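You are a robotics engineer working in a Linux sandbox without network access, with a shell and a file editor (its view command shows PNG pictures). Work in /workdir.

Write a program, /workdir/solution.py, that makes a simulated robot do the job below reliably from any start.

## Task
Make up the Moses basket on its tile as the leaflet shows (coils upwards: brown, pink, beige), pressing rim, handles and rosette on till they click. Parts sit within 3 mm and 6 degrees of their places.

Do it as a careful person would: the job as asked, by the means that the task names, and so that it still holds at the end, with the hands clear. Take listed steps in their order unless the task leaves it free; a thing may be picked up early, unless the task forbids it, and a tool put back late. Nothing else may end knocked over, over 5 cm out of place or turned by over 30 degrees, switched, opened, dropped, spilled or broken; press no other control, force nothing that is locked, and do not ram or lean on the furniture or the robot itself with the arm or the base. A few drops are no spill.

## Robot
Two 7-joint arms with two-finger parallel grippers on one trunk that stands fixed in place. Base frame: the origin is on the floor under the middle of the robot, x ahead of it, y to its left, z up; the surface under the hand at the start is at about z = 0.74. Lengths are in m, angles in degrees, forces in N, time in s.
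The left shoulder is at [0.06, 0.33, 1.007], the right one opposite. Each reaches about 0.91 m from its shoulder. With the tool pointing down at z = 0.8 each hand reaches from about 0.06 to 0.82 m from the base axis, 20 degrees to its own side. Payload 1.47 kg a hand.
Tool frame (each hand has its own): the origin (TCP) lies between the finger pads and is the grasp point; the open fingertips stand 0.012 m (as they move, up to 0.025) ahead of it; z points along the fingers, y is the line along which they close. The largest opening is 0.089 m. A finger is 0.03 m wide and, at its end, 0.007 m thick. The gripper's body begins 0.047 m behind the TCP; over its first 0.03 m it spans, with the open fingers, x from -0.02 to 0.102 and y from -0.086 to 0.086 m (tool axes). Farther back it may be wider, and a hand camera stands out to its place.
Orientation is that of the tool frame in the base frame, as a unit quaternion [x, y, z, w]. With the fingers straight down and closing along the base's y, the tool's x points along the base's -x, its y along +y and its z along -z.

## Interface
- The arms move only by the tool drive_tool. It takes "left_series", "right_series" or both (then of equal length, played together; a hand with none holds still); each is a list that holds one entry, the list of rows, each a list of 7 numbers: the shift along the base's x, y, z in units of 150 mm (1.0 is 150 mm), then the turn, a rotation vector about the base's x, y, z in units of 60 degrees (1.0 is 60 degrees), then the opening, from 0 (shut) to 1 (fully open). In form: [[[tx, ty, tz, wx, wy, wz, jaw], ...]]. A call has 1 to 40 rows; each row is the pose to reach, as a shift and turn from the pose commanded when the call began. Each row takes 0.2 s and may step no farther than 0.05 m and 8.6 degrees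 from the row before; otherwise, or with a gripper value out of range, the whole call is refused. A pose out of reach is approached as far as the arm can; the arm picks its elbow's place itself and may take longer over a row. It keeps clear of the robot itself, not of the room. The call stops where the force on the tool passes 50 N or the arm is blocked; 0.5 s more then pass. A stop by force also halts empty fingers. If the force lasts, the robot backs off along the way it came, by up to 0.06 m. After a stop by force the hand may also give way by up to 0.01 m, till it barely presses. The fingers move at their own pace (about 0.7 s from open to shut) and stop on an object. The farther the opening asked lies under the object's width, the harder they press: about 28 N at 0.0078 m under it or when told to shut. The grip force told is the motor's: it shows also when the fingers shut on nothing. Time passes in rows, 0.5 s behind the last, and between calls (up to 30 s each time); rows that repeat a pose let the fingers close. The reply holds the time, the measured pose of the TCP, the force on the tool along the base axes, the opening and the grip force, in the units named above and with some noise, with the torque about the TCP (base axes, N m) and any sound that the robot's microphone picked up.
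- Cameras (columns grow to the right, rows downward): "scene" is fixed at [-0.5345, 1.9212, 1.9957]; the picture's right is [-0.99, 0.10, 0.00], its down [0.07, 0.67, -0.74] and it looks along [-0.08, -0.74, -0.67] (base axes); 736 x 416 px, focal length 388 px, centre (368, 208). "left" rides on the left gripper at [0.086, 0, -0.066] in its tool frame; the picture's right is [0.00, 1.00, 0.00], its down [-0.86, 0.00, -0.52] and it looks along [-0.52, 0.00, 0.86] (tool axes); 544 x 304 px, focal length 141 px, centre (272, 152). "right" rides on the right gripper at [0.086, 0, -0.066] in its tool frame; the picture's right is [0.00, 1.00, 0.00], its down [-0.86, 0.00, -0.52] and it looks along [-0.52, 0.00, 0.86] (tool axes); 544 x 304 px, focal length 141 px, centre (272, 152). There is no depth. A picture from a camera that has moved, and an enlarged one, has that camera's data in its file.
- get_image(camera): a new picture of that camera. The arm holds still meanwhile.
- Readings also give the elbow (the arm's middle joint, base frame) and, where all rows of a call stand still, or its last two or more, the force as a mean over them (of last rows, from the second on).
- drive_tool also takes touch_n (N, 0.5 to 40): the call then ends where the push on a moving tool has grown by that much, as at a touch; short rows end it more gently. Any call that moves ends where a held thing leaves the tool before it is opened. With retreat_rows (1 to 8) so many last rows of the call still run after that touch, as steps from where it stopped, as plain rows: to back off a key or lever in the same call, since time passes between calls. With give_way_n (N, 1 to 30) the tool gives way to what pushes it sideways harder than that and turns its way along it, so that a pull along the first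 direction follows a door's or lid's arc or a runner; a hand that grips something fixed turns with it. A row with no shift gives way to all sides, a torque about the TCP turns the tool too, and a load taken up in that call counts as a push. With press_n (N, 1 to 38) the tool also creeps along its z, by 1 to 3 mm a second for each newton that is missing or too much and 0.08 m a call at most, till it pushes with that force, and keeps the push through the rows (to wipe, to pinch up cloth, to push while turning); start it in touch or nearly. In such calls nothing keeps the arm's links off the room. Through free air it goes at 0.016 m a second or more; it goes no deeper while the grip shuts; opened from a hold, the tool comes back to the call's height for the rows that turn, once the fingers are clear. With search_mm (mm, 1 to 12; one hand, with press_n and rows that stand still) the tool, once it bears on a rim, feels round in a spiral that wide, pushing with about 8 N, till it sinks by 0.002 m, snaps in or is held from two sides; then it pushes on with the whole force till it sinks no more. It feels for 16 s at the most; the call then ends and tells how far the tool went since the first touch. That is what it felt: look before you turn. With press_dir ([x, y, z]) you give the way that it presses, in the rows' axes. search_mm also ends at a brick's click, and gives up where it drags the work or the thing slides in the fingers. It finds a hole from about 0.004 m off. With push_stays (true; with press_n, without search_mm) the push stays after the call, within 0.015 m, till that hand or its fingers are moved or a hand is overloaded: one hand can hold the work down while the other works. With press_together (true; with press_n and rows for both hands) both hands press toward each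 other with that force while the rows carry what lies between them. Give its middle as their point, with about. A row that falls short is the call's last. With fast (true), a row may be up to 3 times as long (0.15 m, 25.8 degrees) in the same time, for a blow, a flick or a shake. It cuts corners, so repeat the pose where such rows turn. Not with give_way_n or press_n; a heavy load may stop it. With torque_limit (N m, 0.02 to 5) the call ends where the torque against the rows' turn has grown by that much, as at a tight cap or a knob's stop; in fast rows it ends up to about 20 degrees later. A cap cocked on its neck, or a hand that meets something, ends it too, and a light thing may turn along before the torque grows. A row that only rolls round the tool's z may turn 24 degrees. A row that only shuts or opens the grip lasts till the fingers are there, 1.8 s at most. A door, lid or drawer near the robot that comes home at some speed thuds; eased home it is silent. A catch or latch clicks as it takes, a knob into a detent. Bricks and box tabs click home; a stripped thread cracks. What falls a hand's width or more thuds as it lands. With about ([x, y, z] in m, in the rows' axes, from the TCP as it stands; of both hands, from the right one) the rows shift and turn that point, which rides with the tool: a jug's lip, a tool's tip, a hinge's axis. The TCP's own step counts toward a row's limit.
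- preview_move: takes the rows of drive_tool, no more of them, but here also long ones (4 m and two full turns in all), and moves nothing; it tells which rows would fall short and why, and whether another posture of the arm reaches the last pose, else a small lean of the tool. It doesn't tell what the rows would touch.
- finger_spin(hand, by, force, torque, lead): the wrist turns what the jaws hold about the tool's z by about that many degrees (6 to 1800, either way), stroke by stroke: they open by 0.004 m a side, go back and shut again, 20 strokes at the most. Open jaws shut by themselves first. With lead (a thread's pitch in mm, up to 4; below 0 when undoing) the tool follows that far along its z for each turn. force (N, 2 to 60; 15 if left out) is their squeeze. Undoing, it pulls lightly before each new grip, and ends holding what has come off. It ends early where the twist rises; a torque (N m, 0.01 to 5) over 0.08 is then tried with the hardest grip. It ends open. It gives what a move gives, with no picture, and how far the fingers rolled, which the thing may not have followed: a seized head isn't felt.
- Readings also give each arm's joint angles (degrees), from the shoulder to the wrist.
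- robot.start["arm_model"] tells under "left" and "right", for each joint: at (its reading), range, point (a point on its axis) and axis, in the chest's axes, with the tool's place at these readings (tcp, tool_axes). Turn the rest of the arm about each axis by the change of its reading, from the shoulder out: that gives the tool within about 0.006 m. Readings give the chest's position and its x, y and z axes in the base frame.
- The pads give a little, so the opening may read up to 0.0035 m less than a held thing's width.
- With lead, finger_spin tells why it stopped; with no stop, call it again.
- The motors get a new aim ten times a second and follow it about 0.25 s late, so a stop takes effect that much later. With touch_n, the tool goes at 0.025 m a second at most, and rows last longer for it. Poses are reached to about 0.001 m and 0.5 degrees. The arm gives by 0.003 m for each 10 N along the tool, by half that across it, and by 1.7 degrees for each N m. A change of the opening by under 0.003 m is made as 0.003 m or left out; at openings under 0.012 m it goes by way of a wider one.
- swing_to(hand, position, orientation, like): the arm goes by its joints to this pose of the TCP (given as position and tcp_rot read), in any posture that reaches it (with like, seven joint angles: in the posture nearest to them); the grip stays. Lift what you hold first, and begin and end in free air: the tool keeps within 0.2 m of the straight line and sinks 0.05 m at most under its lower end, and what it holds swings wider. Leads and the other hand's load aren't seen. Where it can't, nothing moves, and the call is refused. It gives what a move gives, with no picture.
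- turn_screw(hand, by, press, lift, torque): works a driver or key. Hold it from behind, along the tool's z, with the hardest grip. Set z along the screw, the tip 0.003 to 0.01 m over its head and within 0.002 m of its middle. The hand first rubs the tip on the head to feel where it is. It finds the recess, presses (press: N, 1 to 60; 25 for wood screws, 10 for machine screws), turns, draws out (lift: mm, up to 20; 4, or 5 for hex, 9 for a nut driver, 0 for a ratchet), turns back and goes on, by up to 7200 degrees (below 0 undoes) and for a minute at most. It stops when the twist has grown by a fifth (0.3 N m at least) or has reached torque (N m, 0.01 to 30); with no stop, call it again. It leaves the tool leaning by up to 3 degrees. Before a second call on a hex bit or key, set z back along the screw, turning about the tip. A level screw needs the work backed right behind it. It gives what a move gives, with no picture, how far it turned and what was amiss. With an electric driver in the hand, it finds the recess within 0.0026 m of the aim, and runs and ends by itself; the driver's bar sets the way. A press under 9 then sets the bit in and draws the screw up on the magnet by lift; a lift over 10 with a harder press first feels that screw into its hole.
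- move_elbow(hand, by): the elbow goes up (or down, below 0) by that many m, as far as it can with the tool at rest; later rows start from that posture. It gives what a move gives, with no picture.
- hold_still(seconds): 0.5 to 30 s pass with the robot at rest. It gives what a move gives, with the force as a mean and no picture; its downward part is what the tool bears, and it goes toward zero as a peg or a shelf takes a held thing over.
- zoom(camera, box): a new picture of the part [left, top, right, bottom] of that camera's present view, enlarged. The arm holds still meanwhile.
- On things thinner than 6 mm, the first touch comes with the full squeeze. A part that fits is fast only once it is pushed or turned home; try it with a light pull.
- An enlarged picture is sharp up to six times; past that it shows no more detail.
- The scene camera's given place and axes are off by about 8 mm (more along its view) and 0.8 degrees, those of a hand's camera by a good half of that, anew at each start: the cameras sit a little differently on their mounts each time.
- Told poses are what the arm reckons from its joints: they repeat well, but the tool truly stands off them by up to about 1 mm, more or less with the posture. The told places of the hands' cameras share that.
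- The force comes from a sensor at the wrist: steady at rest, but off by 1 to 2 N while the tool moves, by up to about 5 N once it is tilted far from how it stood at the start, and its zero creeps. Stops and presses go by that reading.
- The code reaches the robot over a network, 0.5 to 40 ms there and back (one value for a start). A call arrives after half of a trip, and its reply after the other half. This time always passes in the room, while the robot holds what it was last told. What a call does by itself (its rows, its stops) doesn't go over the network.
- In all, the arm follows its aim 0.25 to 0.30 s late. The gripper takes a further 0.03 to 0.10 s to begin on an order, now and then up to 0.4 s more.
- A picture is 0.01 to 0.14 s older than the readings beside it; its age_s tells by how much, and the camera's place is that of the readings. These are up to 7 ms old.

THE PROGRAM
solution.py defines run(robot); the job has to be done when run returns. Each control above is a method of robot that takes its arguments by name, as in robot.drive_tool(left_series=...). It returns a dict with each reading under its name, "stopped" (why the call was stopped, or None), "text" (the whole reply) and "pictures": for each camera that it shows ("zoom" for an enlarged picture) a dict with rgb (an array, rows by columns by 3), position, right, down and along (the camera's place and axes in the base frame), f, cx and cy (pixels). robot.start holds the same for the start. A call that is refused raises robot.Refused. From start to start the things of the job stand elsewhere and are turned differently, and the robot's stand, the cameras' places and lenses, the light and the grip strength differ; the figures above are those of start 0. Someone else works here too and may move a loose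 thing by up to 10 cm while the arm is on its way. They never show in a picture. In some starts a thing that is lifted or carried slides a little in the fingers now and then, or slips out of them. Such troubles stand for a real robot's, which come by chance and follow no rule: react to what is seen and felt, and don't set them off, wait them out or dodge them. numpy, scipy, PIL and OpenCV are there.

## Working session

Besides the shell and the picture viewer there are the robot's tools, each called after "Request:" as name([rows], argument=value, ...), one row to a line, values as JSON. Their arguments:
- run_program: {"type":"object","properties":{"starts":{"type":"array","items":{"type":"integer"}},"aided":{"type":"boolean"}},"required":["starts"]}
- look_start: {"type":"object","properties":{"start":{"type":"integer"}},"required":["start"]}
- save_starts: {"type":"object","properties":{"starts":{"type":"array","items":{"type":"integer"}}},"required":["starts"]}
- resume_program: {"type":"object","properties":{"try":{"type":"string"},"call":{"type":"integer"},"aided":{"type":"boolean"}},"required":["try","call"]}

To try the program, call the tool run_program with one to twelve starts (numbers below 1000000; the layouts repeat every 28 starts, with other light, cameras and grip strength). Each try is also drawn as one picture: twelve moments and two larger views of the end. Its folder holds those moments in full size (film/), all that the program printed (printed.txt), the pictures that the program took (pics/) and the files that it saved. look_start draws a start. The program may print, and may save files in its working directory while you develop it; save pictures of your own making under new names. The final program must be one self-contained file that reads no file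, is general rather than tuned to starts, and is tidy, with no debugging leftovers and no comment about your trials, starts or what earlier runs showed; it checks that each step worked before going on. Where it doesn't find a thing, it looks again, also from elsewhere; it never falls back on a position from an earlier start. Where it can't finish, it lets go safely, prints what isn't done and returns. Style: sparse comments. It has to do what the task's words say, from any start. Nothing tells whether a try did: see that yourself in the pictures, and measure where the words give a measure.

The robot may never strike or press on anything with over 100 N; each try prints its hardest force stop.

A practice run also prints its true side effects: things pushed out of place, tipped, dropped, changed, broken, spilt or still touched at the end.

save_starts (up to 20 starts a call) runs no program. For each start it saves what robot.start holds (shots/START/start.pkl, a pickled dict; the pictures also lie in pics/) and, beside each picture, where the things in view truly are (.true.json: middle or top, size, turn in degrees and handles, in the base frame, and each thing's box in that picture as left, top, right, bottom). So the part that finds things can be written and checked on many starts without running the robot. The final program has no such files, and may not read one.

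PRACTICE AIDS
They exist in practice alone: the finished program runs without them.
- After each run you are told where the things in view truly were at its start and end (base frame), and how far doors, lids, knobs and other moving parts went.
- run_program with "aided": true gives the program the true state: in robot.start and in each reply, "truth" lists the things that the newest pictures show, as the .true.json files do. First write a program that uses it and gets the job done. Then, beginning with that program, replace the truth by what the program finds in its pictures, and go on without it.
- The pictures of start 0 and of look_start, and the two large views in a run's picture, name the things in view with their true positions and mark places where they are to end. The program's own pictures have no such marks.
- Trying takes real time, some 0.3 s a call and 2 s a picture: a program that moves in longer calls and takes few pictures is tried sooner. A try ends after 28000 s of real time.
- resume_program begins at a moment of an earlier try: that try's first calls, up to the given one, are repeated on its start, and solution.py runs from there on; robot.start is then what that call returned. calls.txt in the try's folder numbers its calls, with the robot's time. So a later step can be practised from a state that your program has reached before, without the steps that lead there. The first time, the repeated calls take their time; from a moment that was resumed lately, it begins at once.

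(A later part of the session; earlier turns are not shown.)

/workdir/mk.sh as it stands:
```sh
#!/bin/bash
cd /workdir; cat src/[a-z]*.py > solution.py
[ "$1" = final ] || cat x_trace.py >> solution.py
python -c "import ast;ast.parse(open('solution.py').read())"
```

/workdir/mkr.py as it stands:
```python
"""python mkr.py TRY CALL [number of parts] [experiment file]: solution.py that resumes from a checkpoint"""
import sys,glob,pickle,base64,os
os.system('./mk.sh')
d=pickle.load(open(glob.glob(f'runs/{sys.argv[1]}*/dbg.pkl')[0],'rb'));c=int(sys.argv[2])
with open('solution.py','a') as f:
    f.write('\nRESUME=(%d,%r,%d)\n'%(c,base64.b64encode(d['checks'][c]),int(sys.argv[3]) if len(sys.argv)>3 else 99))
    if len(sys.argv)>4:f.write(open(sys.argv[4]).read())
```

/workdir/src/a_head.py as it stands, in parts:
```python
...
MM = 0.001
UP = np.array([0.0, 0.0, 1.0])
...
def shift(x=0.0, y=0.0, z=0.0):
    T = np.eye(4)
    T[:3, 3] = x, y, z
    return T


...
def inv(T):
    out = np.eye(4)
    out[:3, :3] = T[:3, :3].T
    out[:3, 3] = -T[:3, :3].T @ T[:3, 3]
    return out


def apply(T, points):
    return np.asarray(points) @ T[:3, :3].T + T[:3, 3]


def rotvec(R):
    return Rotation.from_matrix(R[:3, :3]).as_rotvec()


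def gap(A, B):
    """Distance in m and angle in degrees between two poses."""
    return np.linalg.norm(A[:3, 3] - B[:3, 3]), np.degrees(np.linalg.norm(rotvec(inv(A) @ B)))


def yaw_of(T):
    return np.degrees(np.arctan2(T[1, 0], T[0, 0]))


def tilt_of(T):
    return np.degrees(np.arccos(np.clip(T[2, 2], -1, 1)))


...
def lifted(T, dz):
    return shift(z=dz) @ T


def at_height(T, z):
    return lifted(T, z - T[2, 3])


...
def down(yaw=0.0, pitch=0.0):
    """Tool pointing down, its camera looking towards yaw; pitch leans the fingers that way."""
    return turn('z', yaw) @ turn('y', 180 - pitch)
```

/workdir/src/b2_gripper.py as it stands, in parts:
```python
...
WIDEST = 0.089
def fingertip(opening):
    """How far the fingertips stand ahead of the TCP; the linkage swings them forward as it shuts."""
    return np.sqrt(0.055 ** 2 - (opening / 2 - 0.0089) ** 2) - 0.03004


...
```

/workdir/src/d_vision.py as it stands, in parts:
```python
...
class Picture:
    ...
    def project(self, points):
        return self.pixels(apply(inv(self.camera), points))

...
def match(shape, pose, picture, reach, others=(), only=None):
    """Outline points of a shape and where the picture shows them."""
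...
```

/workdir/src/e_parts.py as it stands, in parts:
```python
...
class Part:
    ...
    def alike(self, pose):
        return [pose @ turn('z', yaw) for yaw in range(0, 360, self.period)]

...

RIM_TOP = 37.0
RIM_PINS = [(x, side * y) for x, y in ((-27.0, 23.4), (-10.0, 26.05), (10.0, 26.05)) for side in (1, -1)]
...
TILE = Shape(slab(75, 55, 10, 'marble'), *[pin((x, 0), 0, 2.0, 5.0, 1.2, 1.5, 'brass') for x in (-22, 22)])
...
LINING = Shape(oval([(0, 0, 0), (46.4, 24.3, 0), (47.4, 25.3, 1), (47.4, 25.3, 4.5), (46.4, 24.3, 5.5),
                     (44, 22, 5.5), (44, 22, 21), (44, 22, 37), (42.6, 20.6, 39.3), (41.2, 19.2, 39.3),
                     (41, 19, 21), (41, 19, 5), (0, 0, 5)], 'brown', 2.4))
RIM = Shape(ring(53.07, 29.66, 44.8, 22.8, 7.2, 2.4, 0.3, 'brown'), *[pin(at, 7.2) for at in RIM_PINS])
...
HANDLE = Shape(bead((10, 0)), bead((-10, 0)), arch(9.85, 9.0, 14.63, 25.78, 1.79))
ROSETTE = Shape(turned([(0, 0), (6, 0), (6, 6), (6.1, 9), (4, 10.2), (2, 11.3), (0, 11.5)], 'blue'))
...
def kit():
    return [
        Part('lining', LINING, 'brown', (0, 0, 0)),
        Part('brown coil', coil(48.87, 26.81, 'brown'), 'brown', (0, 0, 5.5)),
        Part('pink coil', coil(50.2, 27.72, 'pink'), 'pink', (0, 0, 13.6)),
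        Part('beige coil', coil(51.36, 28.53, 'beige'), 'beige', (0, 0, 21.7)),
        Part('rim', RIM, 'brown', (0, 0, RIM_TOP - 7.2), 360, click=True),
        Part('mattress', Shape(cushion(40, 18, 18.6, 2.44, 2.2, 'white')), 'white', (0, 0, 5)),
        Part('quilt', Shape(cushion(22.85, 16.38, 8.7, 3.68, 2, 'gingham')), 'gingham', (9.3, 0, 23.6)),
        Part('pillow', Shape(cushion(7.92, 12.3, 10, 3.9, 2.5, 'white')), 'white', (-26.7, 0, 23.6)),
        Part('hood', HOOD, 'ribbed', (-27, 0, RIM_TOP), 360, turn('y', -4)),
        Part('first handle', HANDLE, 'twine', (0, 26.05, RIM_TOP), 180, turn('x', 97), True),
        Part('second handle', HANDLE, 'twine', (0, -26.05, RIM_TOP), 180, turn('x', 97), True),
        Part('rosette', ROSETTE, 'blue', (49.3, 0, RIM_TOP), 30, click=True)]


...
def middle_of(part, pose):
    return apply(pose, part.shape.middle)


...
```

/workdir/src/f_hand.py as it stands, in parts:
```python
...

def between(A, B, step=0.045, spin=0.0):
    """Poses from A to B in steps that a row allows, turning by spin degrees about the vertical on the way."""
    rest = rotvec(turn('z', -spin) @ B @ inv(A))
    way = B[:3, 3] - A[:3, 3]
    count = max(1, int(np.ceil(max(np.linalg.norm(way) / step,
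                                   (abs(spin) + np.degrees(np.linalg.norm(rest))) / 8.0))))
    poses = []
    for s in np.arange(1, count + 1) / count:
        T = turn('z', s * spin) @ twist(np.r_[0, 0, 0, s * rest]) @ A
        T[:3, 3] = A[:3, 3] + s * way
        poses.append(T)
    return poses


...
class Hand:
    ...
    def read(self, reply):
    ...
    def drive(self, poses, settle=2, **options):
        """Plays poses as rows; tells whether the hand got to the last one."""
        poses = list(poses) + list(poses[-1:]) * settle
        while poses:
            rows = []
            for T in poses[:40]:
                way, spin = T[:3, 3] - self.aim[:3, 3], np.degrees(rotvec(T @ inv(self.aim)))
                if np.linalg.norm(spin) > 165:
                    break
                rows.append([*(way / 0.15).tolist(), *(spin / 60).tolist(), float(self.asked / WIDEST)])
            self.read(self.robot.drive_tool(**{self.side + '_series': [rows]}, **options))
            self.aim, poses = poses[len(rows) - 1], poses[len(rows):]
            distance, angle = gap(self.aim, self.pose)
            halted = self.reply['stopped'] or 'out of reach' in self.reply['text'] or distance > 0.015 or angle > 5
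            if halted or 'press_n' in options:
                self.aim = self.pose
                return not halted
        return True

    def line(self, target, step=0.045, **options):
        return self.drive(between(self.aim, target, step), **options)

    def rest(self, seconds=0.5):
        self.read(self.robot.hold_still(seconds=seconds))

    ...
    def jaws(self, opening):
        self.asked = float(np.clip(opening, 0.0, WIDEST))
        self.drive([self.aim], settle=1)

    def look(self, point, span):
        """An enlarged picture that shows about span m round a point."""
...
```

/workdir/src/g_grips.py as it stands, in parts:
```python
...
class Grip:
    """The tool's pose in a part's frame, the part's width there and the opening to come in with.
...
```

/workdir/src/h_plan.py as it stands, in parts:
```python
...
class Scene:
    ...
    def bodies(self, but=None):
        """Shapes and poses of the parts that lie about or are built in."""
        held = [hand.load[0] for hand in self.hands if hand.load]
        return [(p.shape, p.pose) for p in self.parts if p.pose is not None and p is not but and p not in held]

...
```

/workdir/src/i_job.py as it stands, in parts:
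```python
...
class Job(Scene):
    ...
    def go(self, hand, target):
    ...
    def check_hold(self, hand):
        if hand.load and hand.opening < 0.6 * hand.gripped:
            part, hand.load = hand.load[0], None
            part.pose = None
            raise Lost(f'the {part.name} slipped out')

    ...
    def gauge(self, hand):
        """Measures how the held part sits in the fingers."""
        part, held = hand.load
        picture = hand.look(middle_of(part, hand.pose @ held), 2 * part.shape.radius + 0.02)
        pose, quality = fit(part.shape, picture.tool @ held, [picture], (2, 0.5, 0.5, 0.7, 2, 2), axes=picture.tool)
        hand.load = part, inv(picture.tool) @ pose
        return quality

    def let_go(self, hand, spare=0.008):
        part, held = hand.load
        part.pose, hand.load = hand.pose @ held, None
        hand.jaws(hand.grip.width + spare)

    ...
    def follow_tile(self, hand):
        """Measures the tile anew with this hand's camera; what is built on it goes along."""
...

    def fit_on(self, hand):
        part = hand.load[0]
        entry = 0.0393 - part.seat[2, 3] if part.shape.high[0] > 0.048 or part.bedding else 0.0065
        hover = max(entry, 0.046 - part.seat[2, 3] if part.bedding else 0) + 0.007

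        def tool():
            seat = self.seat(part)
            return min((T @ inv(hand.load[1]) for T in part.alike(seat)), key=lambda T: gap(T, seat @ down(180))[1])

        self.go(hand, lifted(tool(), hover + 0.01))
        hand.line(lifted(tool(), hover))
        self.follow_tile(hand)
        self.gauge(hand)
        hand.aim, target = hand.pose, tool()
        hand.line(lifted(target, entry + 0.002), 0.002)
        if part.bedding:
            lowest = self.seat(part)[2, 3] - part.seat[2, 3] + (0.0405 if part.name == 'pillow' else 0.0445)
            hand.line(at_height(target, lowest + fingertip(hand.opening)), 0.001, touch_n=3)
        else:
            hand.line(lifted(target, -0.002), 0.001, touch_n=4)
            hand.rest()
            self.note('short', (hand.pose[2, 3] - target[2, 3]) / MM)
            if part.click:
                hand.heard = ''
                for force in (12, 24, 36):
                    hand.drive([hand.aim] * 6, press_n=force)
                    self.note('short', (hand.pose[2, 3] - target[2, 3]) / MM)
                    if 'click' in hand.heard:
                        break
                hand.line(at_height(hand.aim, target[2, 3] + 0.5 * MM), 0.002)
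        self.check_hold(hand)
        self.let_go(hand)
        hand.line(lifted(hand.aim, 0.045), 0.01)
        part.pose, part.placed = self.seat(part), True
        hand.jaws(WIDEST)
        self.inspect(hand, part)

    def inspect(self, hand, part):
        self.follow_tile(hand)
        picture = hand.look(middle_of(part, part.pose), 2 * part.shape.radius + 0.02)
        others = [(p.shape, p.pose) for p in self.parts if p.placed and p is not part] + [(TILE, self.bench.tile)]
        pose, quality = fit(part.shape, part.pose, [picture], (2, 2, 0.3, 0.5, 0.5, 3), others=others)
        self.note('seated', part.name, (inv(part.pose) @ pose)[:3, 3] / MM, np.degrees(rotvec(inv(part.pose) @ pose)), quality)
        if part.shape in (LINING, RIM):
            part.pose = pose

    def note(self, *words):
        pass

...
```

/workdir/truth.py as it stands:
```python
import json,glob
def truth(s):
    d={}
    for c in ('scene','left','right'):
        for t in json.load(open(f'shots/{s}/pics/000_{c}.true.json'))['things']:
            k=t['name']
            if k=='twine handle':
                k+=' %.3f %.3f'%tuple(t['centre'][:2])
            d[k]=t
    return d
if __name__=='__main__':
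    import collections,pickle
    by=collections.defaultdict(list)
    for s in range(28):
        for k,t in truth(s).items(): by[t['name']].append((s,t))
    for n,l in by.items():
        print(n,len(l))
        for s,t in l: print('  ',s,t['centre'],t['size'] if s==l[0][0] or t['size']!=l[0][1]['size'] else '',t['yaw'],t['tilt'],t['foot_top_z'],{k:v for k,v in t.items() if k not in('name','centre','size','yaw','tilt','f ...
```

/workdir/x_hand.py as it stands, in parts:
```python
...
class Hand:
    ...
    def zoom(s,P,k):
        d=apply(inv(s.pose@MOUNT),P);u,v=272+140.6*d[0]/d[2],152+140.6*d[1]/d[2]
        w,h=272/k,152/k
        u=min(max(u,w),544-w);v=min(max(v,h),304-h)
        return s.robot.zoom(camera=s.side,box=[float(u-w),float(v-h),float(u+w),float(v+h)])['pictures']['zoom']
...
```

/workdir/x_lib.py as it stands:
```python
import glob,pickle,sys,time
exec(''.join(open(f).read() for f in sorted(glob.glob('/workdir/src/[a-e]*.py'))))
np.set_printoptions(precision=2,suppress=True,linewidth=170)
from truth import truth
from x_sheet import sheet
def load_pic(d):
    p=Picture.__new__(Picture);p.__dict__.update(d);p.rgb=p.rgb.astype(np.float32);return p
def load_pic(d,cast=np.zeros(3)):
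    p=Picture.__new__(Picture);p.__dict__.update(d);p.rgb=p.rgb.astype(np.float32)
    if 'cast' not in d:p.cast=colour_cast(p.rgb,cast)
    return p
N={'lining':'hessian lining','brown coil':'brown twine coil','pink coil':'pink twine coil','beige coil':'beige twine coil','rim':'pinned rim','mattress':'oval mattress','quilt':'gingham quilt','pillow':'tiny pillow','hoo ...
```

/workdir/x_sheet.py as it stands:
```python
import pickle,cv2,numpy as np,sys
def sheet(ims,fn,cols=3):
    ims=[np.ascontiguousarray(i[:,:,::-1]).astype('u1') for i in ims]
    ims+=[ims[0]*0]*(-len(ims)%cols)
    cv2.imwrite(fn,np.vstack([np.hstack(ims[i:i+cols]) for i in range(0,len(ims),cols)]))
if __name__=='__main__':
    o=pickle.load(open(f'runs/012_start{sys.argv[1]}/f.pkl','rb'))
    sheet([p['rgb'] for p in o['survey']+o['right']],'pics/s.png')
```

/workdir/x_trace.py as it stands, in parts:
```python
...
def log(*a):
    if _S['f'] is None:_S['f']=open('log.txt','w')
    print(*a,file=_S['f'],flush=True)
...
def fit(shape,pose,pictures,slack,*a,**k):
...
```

```bash
cd /workdir && cat > x_run.py <<'EOF'
from x_lib import *
import json
def run_pics(run):
    """pictures of a run with the camera data that the program used"""
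    d=glob.glob(f'runs/{run}*')[0];dbg=pickle.load(open(d+'/dbg.pkl','rb'))
    fs=sorted(glob.glob(d+'/pics/*zoom.png'),key=lambda f:int(f.split('/')[-1].split('_')[0]));ks=sorted(dbg['pics'])
    out={}
    for f,k in zip(fs[-len(ks):],ks):
        out[k]=load_pic(dict(dbg['pics'][k],rgb=cv2.imread(f)[:,:,::-1]))
    return dbg,out
def overlay(items,p,scale=1.5):
    im=cv2.resize(p.rgb[:,:,::-1].astype('u1'),None,fx=scale,fy=scale,interpolation=cv2.INTER_CUBIC)
    for i,(sh,T) in enumerate(items):
        m=match(sh,T,p,1*MM,items[:i]+items[i+1:])
        if m:
            for u in p.project(apply(T,m['points'])):cv2.circle(im,tuple(np.round((u+.5)*scale-.5).astype(int).tolist()),0,(0,255,255),-1)
    return im
def grid(ims,cols=2,fn='pics/t.png'):
    ims=list(ims);ims+=[ims[0]*0]*(-len(ims)%cols)
    cv2.imwrite(fn,np.vstack([np.hstack(ims[i:i+cols]) for i in range(0,len(ims),cols)]))
EOF
cat > t.py <<'EOF'
from x_run import *
dbg,P=run_pics('021');ks=sorted(P);print(ks)
tile=dbg['bench'][1]
wide=[P[k] for k in ks[1::2]];near=[P[k] for k in ks[::2]]
others=[(RIM,tile@shift(z=.0317)),(LINING,tile)]
for p in wide:
    T,q=fit(TILE,tile,[p],(3,3,.01,.01,.01,2),others=others,only=('marble',));print(T[:3,3]*1000,yaw_of(T),q,'tool',p.tool[:3,3]*1000,yaw_of(p.tool))
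tile,q=fit(TILE,tile,wide,(3,3,1,.3,.3,2),others=others,only=('marble',));print('all',tile[:3,3]*1000,tilt_of(tile),q)
for only in (None,('wood',),('brown',)):
    T,q=fit(RIM,tile@shift(z=.0317),near,(2,2,2,1,1,2),others=[(LINING,tile)],only=only);D=inv(tile)@T;print(only,D[:3,3]*1000,np.degrees(rotvec(D)),q)
K=kit();items=[(K[i].shape,tile@shift(z=z*MM)) for i,z in enumerate((0,4.9,13.9,22.9,32))]
grid([overlay(items,p) for p in near[:6]])
EOF
python t.py
```

```text
[212, 213, 215, 216, 218, 219, 221, 222, 224, 225, 227, 228, 230, 231, 234, 235, 237, 238, 240, 241]
[550.3  -28.61 758.83] -90.15298081016432 0.934984520123839 tool [550.17 -27.03 869.17] 90.22350884275346
[550.64 -28.27 758.83] -90.11087893753927 0.9975903614457832 tool [550.1  -98.94 859.61] 90.40850062636284
[550.23 -28.62 758.83] -90.01894307983085 1.0 tool [501.05 -28.69 853.21] 0.05326906773339524
[550.73 -29.14 758.83] -90.10244034808397 0.972 tool [552.44 -28.57 868.82] 0.11471512894313354
[550.26 -29.55 758.83] -89.98986601298093 0.9845679012345679 tool [550.27 -30.33 868.72] -89.97343957417603
[549.81 -28.73 758.83] -90.0205333352169 1.0 tool [481.67 -28.6  831.26] 0.2300835462891438
[550.11 -29.68 758.83] -90.1579447062347 0.8556338028169014 tool [550.55 -42.05 850.67] -89.7458313510593
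[550.68 -28.19 758.83] -90.19857994768986 0.8767605633802817 tool [550.53 -15.19 850.99] 90.2213175066925
[550.2  -29.27 758.83] -90.39662064358745 0.7317073170731707 tool [568.51 -28.63 849.14] 0.40433429687670597
[550.29 -28.75 758.83] -90.06902175830501 0.9785992217898832 tool [550.38 -94.16 847.65] 90.23054596284213
all [550.34 -28.72 758.8 ] 0.039176567532356654 0.8661461238148355
None [-0.73  0.41 32.09] [ 0.43 -0.43 -0.29] 0.7167597765363128
('wood',) [-0.56  0.4  32.04] [ 0.46 -0.41 -0.21] 0.602760736196319
('brown',) [-0.89  0.41 32.06] [ 0.33 -0.62 -0.27] 0.7537517053206003
```

View /workdir/pics/t.png

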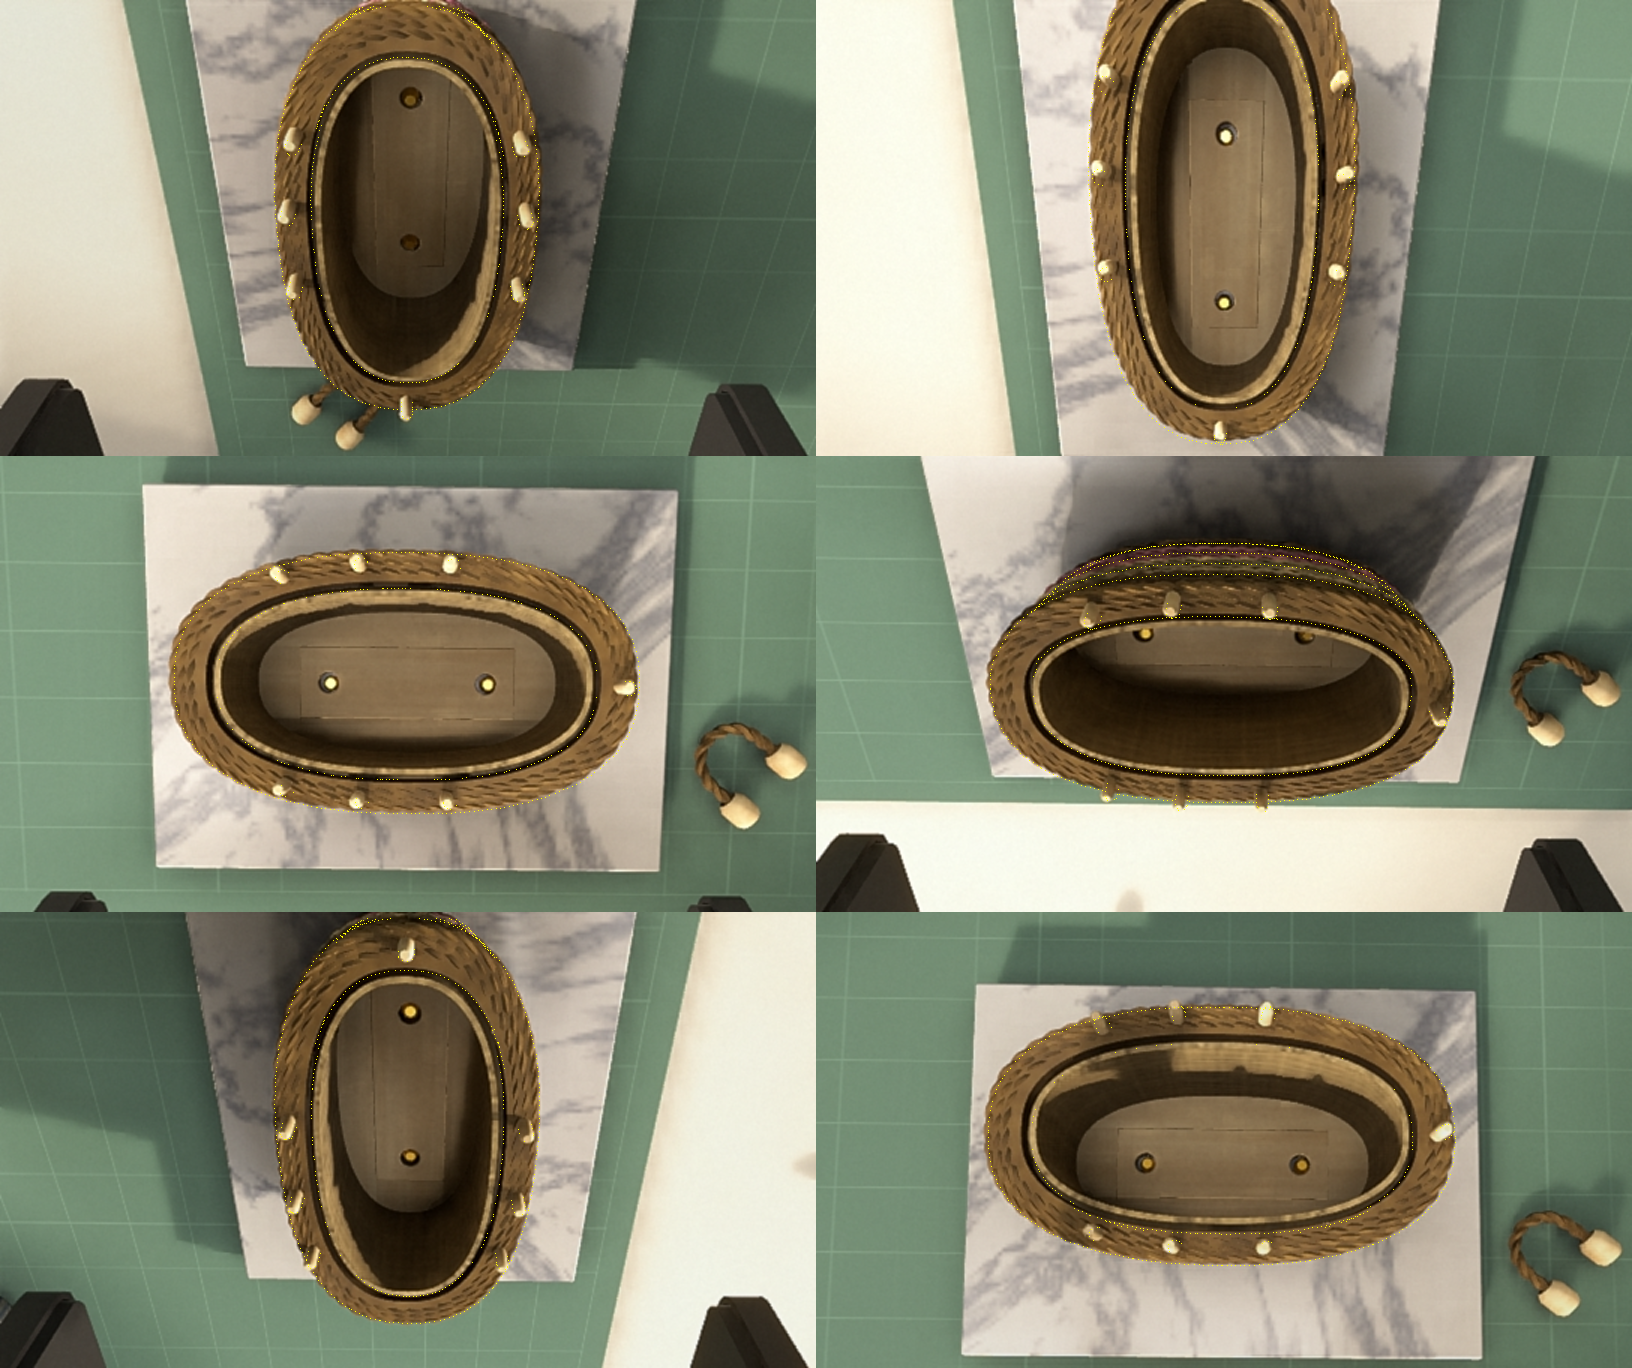

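```bash
cd /workdir && python - <<'EOF'
import re
def sub(f,a,b,n=1):
    s=open(f).read();assert s.count(a)>=1,(f,a);open(f,'w').write(s.replace(a,b) if n==0 else s.replace(a,b,n))
e='src/e_parts.py'
sub(e,'RIM_TOP = 37.0','RIM_TOP = 39.6')
sub(e,"(0, 0, 5.5))","(0, 0, 4.9))");sub(e,"(0, 0, 13.6))","(0, 0, 13.9))");sub(e,"(0, 0, 21.7))","(0, 0, 22.9))")
sub(e,"(0, 0, RIM_TOP - 7.2), 360","(0, 0, 32.05), 360")
f='src/f_hand.py'
sub(f,"""            halted = self.reply['stopped'] or 'out of reach' in self.reply['text'] or distance > 0.015 or angle > 5
            if halted or 'press_n' in options:
                self.aim = self.pose
                return not halted
""","""            if (self.reply['stopped'] or 'out of reach' in self.reply['text'] or angle > 5
                    or distance > 0.015 + GIVE * np.linalg.norm(self.force)):
                self.aim = self.pose
                return False
""")
sub(f,"def between(","GIVE = 0.7 * MM\n\n\ndef between(")
sub(f,"    def rest(self",'''    def press(self):
        """Pushes straight down from a touch till something snaps. The arm bends outwards, which is taken up."""
        start, touch, self.heard = self.aim, self.pose, ''
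        outwards = (start[:3, 3] - self.chain.shoulder) * (1, 1, 0)
        slant = UP + 0.33 * outwards / np.linalg.norm(outwards)
        for _ in range(20):
            step = 0.25 * MM * self.force * (1, 1, 0) - 2 * MM * slant
            if (not self.line(shift(*step) @ self.aim, MM, settle=3) or 'snap' in self.heard or self.force[2] > 41
                    or gap(self.pose, touch)[0] > 0.005):
                break
        self.line(start, 0.004, settle=3)
        return 'snap' in self.heard

    def rest(self''')
j='src/i_job.py'
s=open(j).read();a=s.index('    def fit_on(');b=s.index('    def inspect(')
s=s[:a]+'''    def fit_on(self, hand):
        part = hand.load[0]
        entry = 0.0393 - part.seat[2, 3] if part.shape.high[0] > 0.048 or part.bedding else 0.0065
        hover = max(entry, 0.046 - part.seat[2, 3] if part.bedding else 0) + 0.007

        def tool():
            seat = self.seat(part)
            return min((T @ inv(hand.load[1]) for T in part.alike(seat)), key=lambda T: gap(T, seat @ down(180))[1])

        self.go(hand, lifted(tool(), hover + 0.01))
        hand.line(lifted(tool(), hover))
        self.follow_tile(hand)
        rim = self.parts[4]
        if rim.placed:
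            picture = hand.look(middle_of(rim, rim.pose), 0.11)
            rim.pose = fit(RIM, rim.pose, [picture], (1, 1, 0.1, 0.2, 0.2, 1), (1.5, 1, 0.8),
                           self.bodies(rim) + [(part.shape, hand.pose @ hand.load[1])])[0]
        self.gauge(hand)
        target = tool()
        self.note('target', target[:3, 3] / MM)
        hand.line(lifted(target, entry + 0.002), 0.002)
        if part.bedding:
            lowest = self.seat(part)[2, 3] - part.seat[2, 3] + (0.0405 if part.name == 'pillow' else 0.047)
            hand.line(at_height(target, lowest + fingertip(hand.opening)), 0.001, touch_n=3)
        else:
            hand.line(lifted(target, -0.002), 0.001, touch_n=4)
            hand.rest()
            self.note('short', (hand.pose[2, 3] - target[2, 3]) / MM)
            if part.shape is HANDLE:
                self.note('snap', hand.press())
        self.check_hold(hand)
        self.let_go(hand)
        part.pose, part.placed = self.seat(part), True
        if part.shape in (RIM, ROSETTE):
            grip = Grip(0, 0, 14, 45, 180) if part.shape is RIM else Grip(0, 0, 11.5, 0, 180)
            hand.line(lifted(part.pose @ grip.tool, 0.008), 0.01)
            hand.jaws(grip.width)
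            hand.line(lifted(part.pose @ grip.tool, -0.002), 0.0007, touch_n=3)
            hand.rest()
            self.note('snap', hand.press())
        hand.line(lifted(hand.aim, 0.045), 0.01)
        hand.jaws(WIDEST)
        self.inspect(hand, part)

'''+s[b:]
open(j,'w').write(s)
EOF
python mkr.py 016 208 9
```

```text
(no output)
```

Request:
resume_program(try="016_start17", call=208)

```text
start 17: the program ran to its end; ended at 532 s after 126 calls; force stops 0; side effects: moses hood is still touched; picture: runs/022_start17/film.png
truly, at the start (base frame, m): hessian lining middle [0.52, 0.118, 0.768], turned 144.0 degrees; brown twine coil middle [0.451, -0.331, 0.75], turned -169.0 degrees; pink twine coil middle [0.625, 0.145, 0.753], turned -90.0 degrees; beige twine coil middle [0.62, -0.205, 0.753], turned -90.0 degrees; oval mattress middle [0.724, 0.092, 0.758], turned -127.0 degrees; tiny pillow middle [0.668, 0.334, 0.754], turned -179.0 degrees; gingham quilt middle [0.726, -0.236, 0.753], turned -5.0 degrees; gingham hood middle [0.707, -0.352, 0.765], turned -61.0 degrees; pinned rim middle [0.67, -0.03, 0.756], turned -90.0 degrees; twine handle middle [0.386, 0.013, 0.743], turned -36.0 degrees; twine handle middle [0.527, -0.129, 0.752], turned 140.0 degrees; small marble tile middle [0.55, -0.03, 0.756], turned -90.0 degrees; green project board middle [0.635, -0.03, 0.747], turned -90.0 degrees
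truly, at the end (base frame, m): hessian lining middle [0.516, -0.045, 0.778], turned -72.0 degrees; pink twine coil middle [0.516, -0.045, 0.777], turned 107.0 degrees; beige twine coil middle [0.516, -0.045, 0.786], turned 107.0 degrees; oval mattress middle [0.518, -0.046, 0.773], turned 107.0 degrees; tiny pillow middle [0.504, -0.02, 0.79], turned -28.0 degrees; gingham quilt middle [0.517, -0.053, 0.787], turned -76.0 degrees; gingham hood middle [0.55, 0.009, 0.828], turned -90.0 degrees; pinned rim middle [0.516, -0.045, 0.798], turned -73.0 degrees; twine handle middle [0.386, 0.013, 0.743], turned -36.0 degrees; twine handle middle [0.527, -0.129, 0.752], turned 140.0 degrees; ribbon rosette middle [0.626, 0.334, 0.755], turned -77.0 degrees; small marble tile middle [0.55, -0.03, 0.756], turned -90.0 degrees; green project board middle [0.635, -0.03, 0.747], turned -90.0 degrees; moses leaflet middle [0.907, -0.067, 0.873], turned -89.0 degrees
j.add(p)
                                                              ~~~~~^^^
  File "solution.py", line 1562, in g
    r=f(self,*a,**k)
  File "solution.py", line 1473, in add
    self.fit_on(self.hand_over(hand) if part.shape is HANDLE else hand)
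    ~~~~~~~~~~~^^^^^^^^^^^^^^^^^^^^^^^^^^^^^^^^^^^^^^^^^^^^^^^^^^^^^^^^
  File "solution.py", line 1562, in g
    r=f(self,*a,**k)
  File "solution.py", line 1419, in fit_on
    self.follow_tile(hand)
    ~~~~~~~~~~~~~~~~^^^^^^
  File "solution.py", line 1401, in follow_tile
    raise Lost('the tile has moved')
<run_path>.Lost: the tile has moved
```

```bash
cd /workdir && cat > lg.sh <<'EOF'
#!/bin/bash
# lg.sh RUN [pattern]: short log
sed -e "s/STOP stopped in row \([0-9]*\) ([a-z]* hand): the force on the tool changed.*got/TOUCH@\1/; s/{'touch_n': \([0-9.]*\)}/t\1/; s/  */ /g" runs/$1*/log.txt | cut -c1-${2:-170}
EOF
chmod +x lg.sh; ./lg.sh 022 | grep -v "drive . [0-9]* \[.*F \[ *-\?0\.[0-9]* *-\?0\.[0-9]* *-\?0\.[0-9]* *\] op [0-9.]*/0 *$"
```

```text
 fit_on right #208
 #209 349.6s drive r 8 [550.7 -30.8 837.4] F [-0.4 0.1 -0.1] op 59.2/6 
 #210 350.8s drive r 3 [549.9 -30.7 828.2] F [-0.3 0. -0.1] op 59.2/6 
 fit001 follow_tile (550.4 -29.0 758.8 y-90.0 t0.0) d [-0.68 0.15 0. ] [ 0. 0. -0.03] q 0.95
 fit002 gauge (550.7 -31.1 804.7 y-90.1 t0.3) d [ 0.95 0.05 -1.29] [ 0.12 -0.26 0.39] q 0.77
 held off by [ 1.02 -0.03 1.73] [ 0.04 0.29 -0.32]
 NOTE target [550.59 -29.05 814.71]
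 #213 352.5s drive r 5 [551. -28.5 824.5] F [-0.3 0. 0. ] op 59.2/6 
 #214 355.6s drive r 14 t4 [550.8 -29.1 816.4] F [-0.6 0. 0.5] op 59.2/6 TOUCH@13 
 #215 356.6s hold_ r 0 [550.8 -29.1 816.4] F [-0.5 0.1 0.5] op 59.2/6 
 NOTE short 1.6885374921298268
 #219 364.0s drive r 17 t3 [551. -29.7 829. ] F [-0.5 0.1 0.7] op 45.2/0 TOUCH@15 
 #220 365.0s hold_ r 0 [551.1 -29.7 829. ] F [-0.4 0.2 0.4] op 45.2/0 
 #221 366.8s drive r 6 [550.6 -29.7 828.8] F [ 0.4 -0.1 3.1] op 45.2/0 
 #222 368.5s drive r 6 [550.6 -29.8 828.7] F [-0.3 0.4 5.9] op 45.2/0 
 #223 370.3s drive r 6 [550.4 -29.9 828.6] F [0. 0.4 8.5] op 45.6/2 
 #224 372.0s drive r 6 [550.5 -29.7 828.4] F [-0.7 -0.2 11.6] op 45.9/2 
 #225 373.8s drive r 6 [550.4 -29.6 828.3] F [-0.1 -0.1 12.6] op 46.2/3 
 #226 375.6s drive r 6 [550.3 -29.8 828.3] F [-0.9 0.2 15.3] op 46.2/3 
 #227 377.3s drive r 6 [550.3 -29.8 828.2] F [-0.8 -0.2 18.2] op 46.9/4 
 #228 379.1s drive r 6 [550.3 -29.7 828.2] F [-0.1 -0.3 20.7] op 46.2/5 
 #229 380.9s drive r 6 [550.2 -29.7 828.1] F [-0.5 -0.9 23.3] op 46.2/6 
 #230 382.6s drive r 6 [550.2 -29.8 828. ] F [-0.4 -0.1 25.4] op 46.9/8 
 #231 384.4s drive r 6 [550.1 -29.9 827.7] F [-1.9 -1.4 28.5] op 46.9/7 
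 #232 386.2s drive r 6 [549.6 -30.1 826.7] F [-0.5 0.5 29.2] op 47.6/9 ['heard: snap']
 #233 388.3s drive r 10 [550.4 -30.1 829.4] F [-0.3 0.1 0. ] op 43.9/0 STOP stopped in row 9 (right hand): the held thing left the tool; the commanded pose is now the mea
 NOTE snap True
 fit003 follow_tile (550.3 -29.1 758.8 y-90.0 t0.0) d [ 0.12 -0.07 -0. ] [-0. 0. 0.02] q 0.99
 fit004 inspect (550.0 -29.2 790.9 y-90.4 t0.5) d [-0.99 -0.47 0.29] [-0.21 0.31 -0.19] q 0.81
 NOTE seated rim [-0.99 -0.47 0.29] [-0.21 0.31 -0.19] 0.8083989501312336
== add mattress #237
 take mattress #237
 plan mattress (724.8 93.5 748.8 y53.0 t0.0) ('left', 'pitch', 0.0, 'width 36.0', True)
 fit005 refine (724.3 93.4 749.2 y53.0 t0.1) d [0.05 0.13 0.33] [-0.12 0.01 -1.02] q 0.99
 plan mattress (724.3 93.4 749.2 y53.0 t0.1) ('left', 'pitch', 0.0, 'width 36.0', True)
 fit006 refine (724.7 93.3 749.6 y53.1 t0.1) d [ 0.19 -0.34 0.39] [0.07 0.02 0.14] q 0.99
 fit007 refine (724.5 93.4 749.5 y52.9 t0.1) d [-0.05 0.2 -0.04] [ 0. -0.11 -0.21] q 0.98
 #245 406.2s drive l 6 t5 [724.1 93.1 787.1] F [ 0.5 -0.2 0.5] op 47.9/0 
 #247 408.3s drive l 2 [724.1 93. 787.1] F [ 0.3 -0.1 0.4] op 35.7/3 
 #248 410.1s drive l 6 [724.3 93.1 816.5] F [ 0.2 -0.1 0. ] op 35.7/3 
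 fit_on left #248
 #249 415.2s drive l 22 [549.9 -30.1 859.4] F [0.1 0.1 0.3] op 35.7/3 
 #250 416.3s drive l 3 [550.4 -30.1 848.9] F [0.1 0. 0.3] op 35.7/3 
 fit008 follow_tile (550.6 -29.1 758.8 y-89.9 t0.0) d [-0.01 0.31 -0. ] [0. 0. 0.08] q 0.99
 fit009 fit_on (550.1 -29.0 790.9 y-90.3 t0.4) d [-0.14 -0.25 0. ] [-0.01 -0.03 -0.05] q 0.84
 fit010 gauge (551.0 -29.3 810.9 y-89.6 t0.8) d [-1.06 -0.26 0.21] [0.17 0.83 0.47] q 0.96
 held off by [-0. 0.27 0.08] [ 0.02 -0.79 -0.51]
 NOTE target [551.08 -30.19 800.92]
 #254 418.7s drive l 8 [551.5 -31. 837. ] F [0.2 0. 0.2] op 35.7/3 
 #255 420.6s drive l 10 t3 [551.4 -31.1 834.1] F [ 0.1 -0.2 0.4] op 35.7/3 TOUCH@7 
 fit011 follow_tile (550.8 -29.1 758.8 y-89.9 t0.0) d [-0. 0.16 -0. ] [-0. 0. -0.04] q 0.98
 fit012 inspect (551.9 -30.3 763.5 y-91.0 t0.2) d [ 0.08 1.01 -0. ] [-0. -0.02 -0.82] q 1.00
 NOTE seated mattress [ 0.08 1.01 -0. ] [-0. -0.02 -0.82] 1.0
== add quilt #260
 take quilt #260
 plan quilt (725.7 -236.5 748.8 y-4.0 t0.0) ('right', 'pitch', 0.0, 'width 32.8', True)
 fit013 refine (727.3 -234.9 749.7 y-5.5 t0.7) d [ 0.76 -0.3 0.85] [-0.07 0.68 0.51] q 1.00
 plan quilt (727.3 -234.9 749.7 y-5.5 t0.7) ('right', 'pitch', 0.0, 'width 32.8', True)
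 fit014 refine (727.8 -234.9 749.8 y-5.3 t0.4) d [0.43 0.09 0.12] [-0.01 -0.31 0.18] q 1.00
 fit015 refine (727.4 -234.9 749.6 y-5.5 t0.7) d [-0.37 -0.04 -0.25] [ 0.03 0.3 -0.16] q 1.00
 #268 438.2s drive r 6 t5 [ 727.5 -234.7 777.3] F [-0.5 0.1 -0.1] op 44.9/0 
 #270 440.3s drive r 2 [ 727.5 -234.7 777.3] F [-0.5 0.2 0.1] op 32.3/4 
 #271 442.1s drive r 6 [ 727.5 -234.9 806.8] F [-0.2 0. -0.2] op 32.3/4 
 fit_on right #271
 #272 445.8s drive r 15 [550.4 -39.5 849.4] F [-0.3 0. -0.2] op 32.3/4 
 #273 446.9s drive r 3 [550.2 -39.2 838.8] F [-0.3 0.1 0. ] op 32.3/3 
 fit016 follow_tile (550.3 -29.1 758.8 y-89.9 t0.0) d [ 0. -0.43 0. ] [0. 0. 0.02] q 1.00
 fit017 fit_on (550.8 -29.5 791.0 y-90.2 t0.6) d [0.42 1.04 0.09] [0.02 0.18 0.22] q 0.87
 fit018 gauge (550.8 -39.4 811.6 y-89.8 t0.5) d [ 0.14 0.01 -0.13] [-0.09 -0.27 0.64] q 0.89
 held off by [ 0.26 -0. 0.23] [ 0.01 0.17 -1.13]
 NOTE target [550.55 -39.22 810.02]
 #277 449.4s drive r 8 [550.3 -39.2 827.4] F [-0.4 0. 0. ] op 32.3/4 
 #278 450.9s drive r 5 t3 [550.5 -39.4 829.8] F [-0.4 0.1 -0.2] op 32.3/4 
 fit019 follow_tile (550.1 -28.7 758.8 y-90.0 t0.0) d [-0.38 -0.22 0. ] [-0. 0. -0.06] q 0.99
 fit020 inspect (550.4 -38.1 782.2 y-89.9 t0.2) d [-1.05 0.14 0.04] [ 0. -0.06 0.3 ] q 0.56
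 NOTE seated quilt [-1.05 0.14 0.04] [ 0. -0.06 0.3 ] 0.5590062111801242
== add pillow #283
 take pillow #283
 plan pillow (667.7 335.1 748.8 y2.0 t0.0) ('left', 'pitch', 0.0, 'width 24.6', True)
 fit021 refine (669.1 335.1 749.5 y1.8 t0.0) d [ 0.53 -0.32 0.65] [0.03 0.01 1.8 ] q 0.95
 plan pillow (669.1 335.1 749.5 y1.8 t0.0) ('left', 'pitch', 0.0, 'width 24.6', True)
 fit022 refine (670.1 335.1 750.6 y1.3 t0.6) d [ 1.01 -0.06 1.08] [-0. 0.56 -0.49] q 1.00
 fit023 refine (669.5 335.1 750.3 y1.3 t0.5) d [-0.58 -0.01 -0.27] [-0.05 -0.03 -0.04] q 0.93
 #291 469.3s drive l 6 t5 [670.1 335. 779.5] F [ 0. -0.2 0.3] op 36.0/0 
 #293 471.5s drive l 2 [670.1 335. 779.5] F [ 0.3 -0.1 0.3] op 24.5/5 
 #294 473.2s drive l 6 [669.5 335.4 809.8] F [ 0.2 -0.2 0.2] op 24.5/4 
 fit_on left #294
 #295 477.1s drive l 16 [550.5 -3.4 850.4] F [0.2 0. 0.3] op 24.5/6 
 #296 478.3s drive l 3 [550.4 -3.3 841. ] F [ 0.5 -0.1 0.1] op 24.5/5 
 fit024 follow_tile (550.6 -29.1 758.8 y-89.9 t0.0) d [ 0.4 0.5 -0. ] [0. 0. 0.09] q 0.98
 fit025 fit_on (550.8 -29.2 791.0 y-90.1 t0.5) d [-0.28 -0.3 -0. ] [ 0.01 -0.04 -0.01] q 0.89
 fit026 gauge (551.1 -2.4 811.4 y-92.6 t1.9) d [-0.13 0.09 0.27] [-0.26 1.9 -2.13] q 1.00
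 held off by [ 0.54 -0.16 -0.41] [-0.17 -1.87 2. ]
 NOTE target [550.72 -2.98 811.06]
 #300 480.7s drive l 8 [550.4 -2.7 829. ] F [0.2 0.1 0.3] op 24.5/5 
 #301 482.7s drive l 7 t3 [550.5 -3.3 824.2] F [ 0.4 -0.2 0.7] op 24.5/5 TOUCH@7 
 fit027 follow_tile (550.4 -29.1 758.8 y-90.0 t0.0) d [-0.08 -0.17 -0. ] [ 0. 0. -0.1] q 0.68
 fit028 inspect (550.7 -3.9 782.1 y-89.9 t0.1) d [ 0.46 0.02 -0. ] [0. 0. 0.26] q 0.05
 NOTE seated pillow [ 0.46 0.02 -0. ] [0. 0. 0.26] 0.05389221556886228
== add hood #306
 take hood #306
 plan hood (712.7 -361.7 748.8 y-62.0 t4.0) ('right', 'pitch', 0.0, 'width 54.9', True)
 fit029 refine (713.0 -361.4 749.6 y-61.0 t5.0) d [-0.04 -0.41 0.77] [-1.23 -0.84 0.98] q 0.81
 plan hood (713.0 -361.4 749.6 y-61.0 t5.0) ('right', 'pitch', 12, 'width 54.9', False)
 fit030 refine (713.2 -361.7 750.1 y-61.1 t3.9) d [ 0.41 -0.03 0.47] [ 0.59 1.02 -0.03] q 0.83
 fit031 refine (713.0 -361.5 750.1 y-61.1 t4.8) d [-0.2 -0.06 -0.03] [-0.61 -0.84 -0.04] q 0.82
 #314 501.6s drive r 14 t5 [ 712.8 -359.6 775.4] F [-0.4 0. -0.2] op 66.6/0 
 #316 503.7s drive r 2 [ 712.7 -359.7 775.6] F [-0.4 0.1 -0.1] op 54.7/5 
 #317 505.4s drive r 6 [ 713.1 -360. 806.1] F [-0.7 0. -0.3] op 54.7/5 
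 lay_down right #317
 fit032 gauge (714.3 -362.0 780.3 y-61.0 t3.4) d [ 1.07 0.02 -0.89] [0.14 1.48 0.12] q 0.75
 held off by [2.63 0. 0.42] [-0. -1.82 -0.33]
 #319 508.5s drive r 12 [ 707.6 -339.8 787.6] F [-0.5 -0.1 0. ] op 54.7/5 
 #320 512.1s drive r 15 t3 [ 707.6 -340. 776.3] F [-1.1 0.3 2.4] op 54.7/4 
 take hood #322
 plan hood (711.3 -340.0 748.8 y0.0 t4.0) ('right', 'pitch', 0.0, 'width 54.9', True)
 fit033 refine (709.6 -339.4 749.7 y0.9 t4.9) d [ 0.18 -0.03 0.85] [-0.84 -0.86 -1.09] q 0.83
 plan hood (709.6 -339.4 749.7 y0.9 t4.9) ('right', 'pitch', 0.0, 'width 54.9', True)
 fit034 refine (710.1 -339.1 750.7 y0.9 t4.3) d [0.62 0.29 0.91] [ 0.58 0.59 -0.04] q 0.84
 fit035 refine (710.0 -339.2 750.7 y1.0 t4.5) d [-0.11 -0.18 0.03] [-0.87 -0.07 0.17] q 0.87
 #328 523.3s drive r 15 t5 [ 703.8 -338.3 774.2] F [-0.3 0. -0.2] op 66.6/0 
 #330 525.4s drive r 2 [ 703.7 -338.2 774.2] F [-0.4 0. -0.2] op 54.7/4 
 #331 527.1s drive r 6 [ 703.9 -338.7 804.2] F [-0.4 0.1 -0.5] op 54.7/4 
 fit_on right #331
 #332 531.2s drive r 17 [551. 2.7 846.2] F [-0.3 0. -0.2] op 54.7/4 
 #333 532.4s drive r 3 [550.6 1.8 836.3] F [-0.3 0. -0.2] op 54.7/5 
 fit036 follow_tile (550.4 -29.0 758.8 y-90.1 t0.0) d [-0.1 -0.05 0. ] [ 0. -0. -0.11] q 0.56
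 NOTE LOST the tile has moved
Traceback (most recent call last):
 File "solution.py", line 1582, in run
 try:(_resume if 'RESUME' in globals() else _run)(_Robot(robot))
 ~~~~~~~~~~~~~~~~~~~~~~~~~~~~~~~~~~~~~~~~~~~~^^^^^^^^^^^^^^^
 File "solution.py", line 1554, in _resume
 for p in [p for p in j.parts if not p.placed][:RESUME[2]]:j.add(p)
 ~~~~~^^^
 File "solution.py", line 1562, in g
 r=f(self,*a,**k)
 File "solution.py", line 1473, in add
 self.fit_on(self.hand_over(hand) if part.shape is HANDLE else hand)
 ~~~~~~~~~~~^^^^^^^^^^^^^^^^^^^^^^^^^^^^^^^^^^^^^^^^^^^^^^^^^^^^^^^^
 File "solution.py", line 1562, in g
 r=f(self,*a,**k)
 File "solution.py", line 1419, in fit_on
 self.follow_tile(hand)
 ~~~~~~~~~~~~~~~~^^^^^^
 File "solution.py", line 1401, in follow_tile
 raise Lost('the tile has moved')
<run_path>.Lost: the tile has moved

END cpu 6 clock 532.4 calls 334
```

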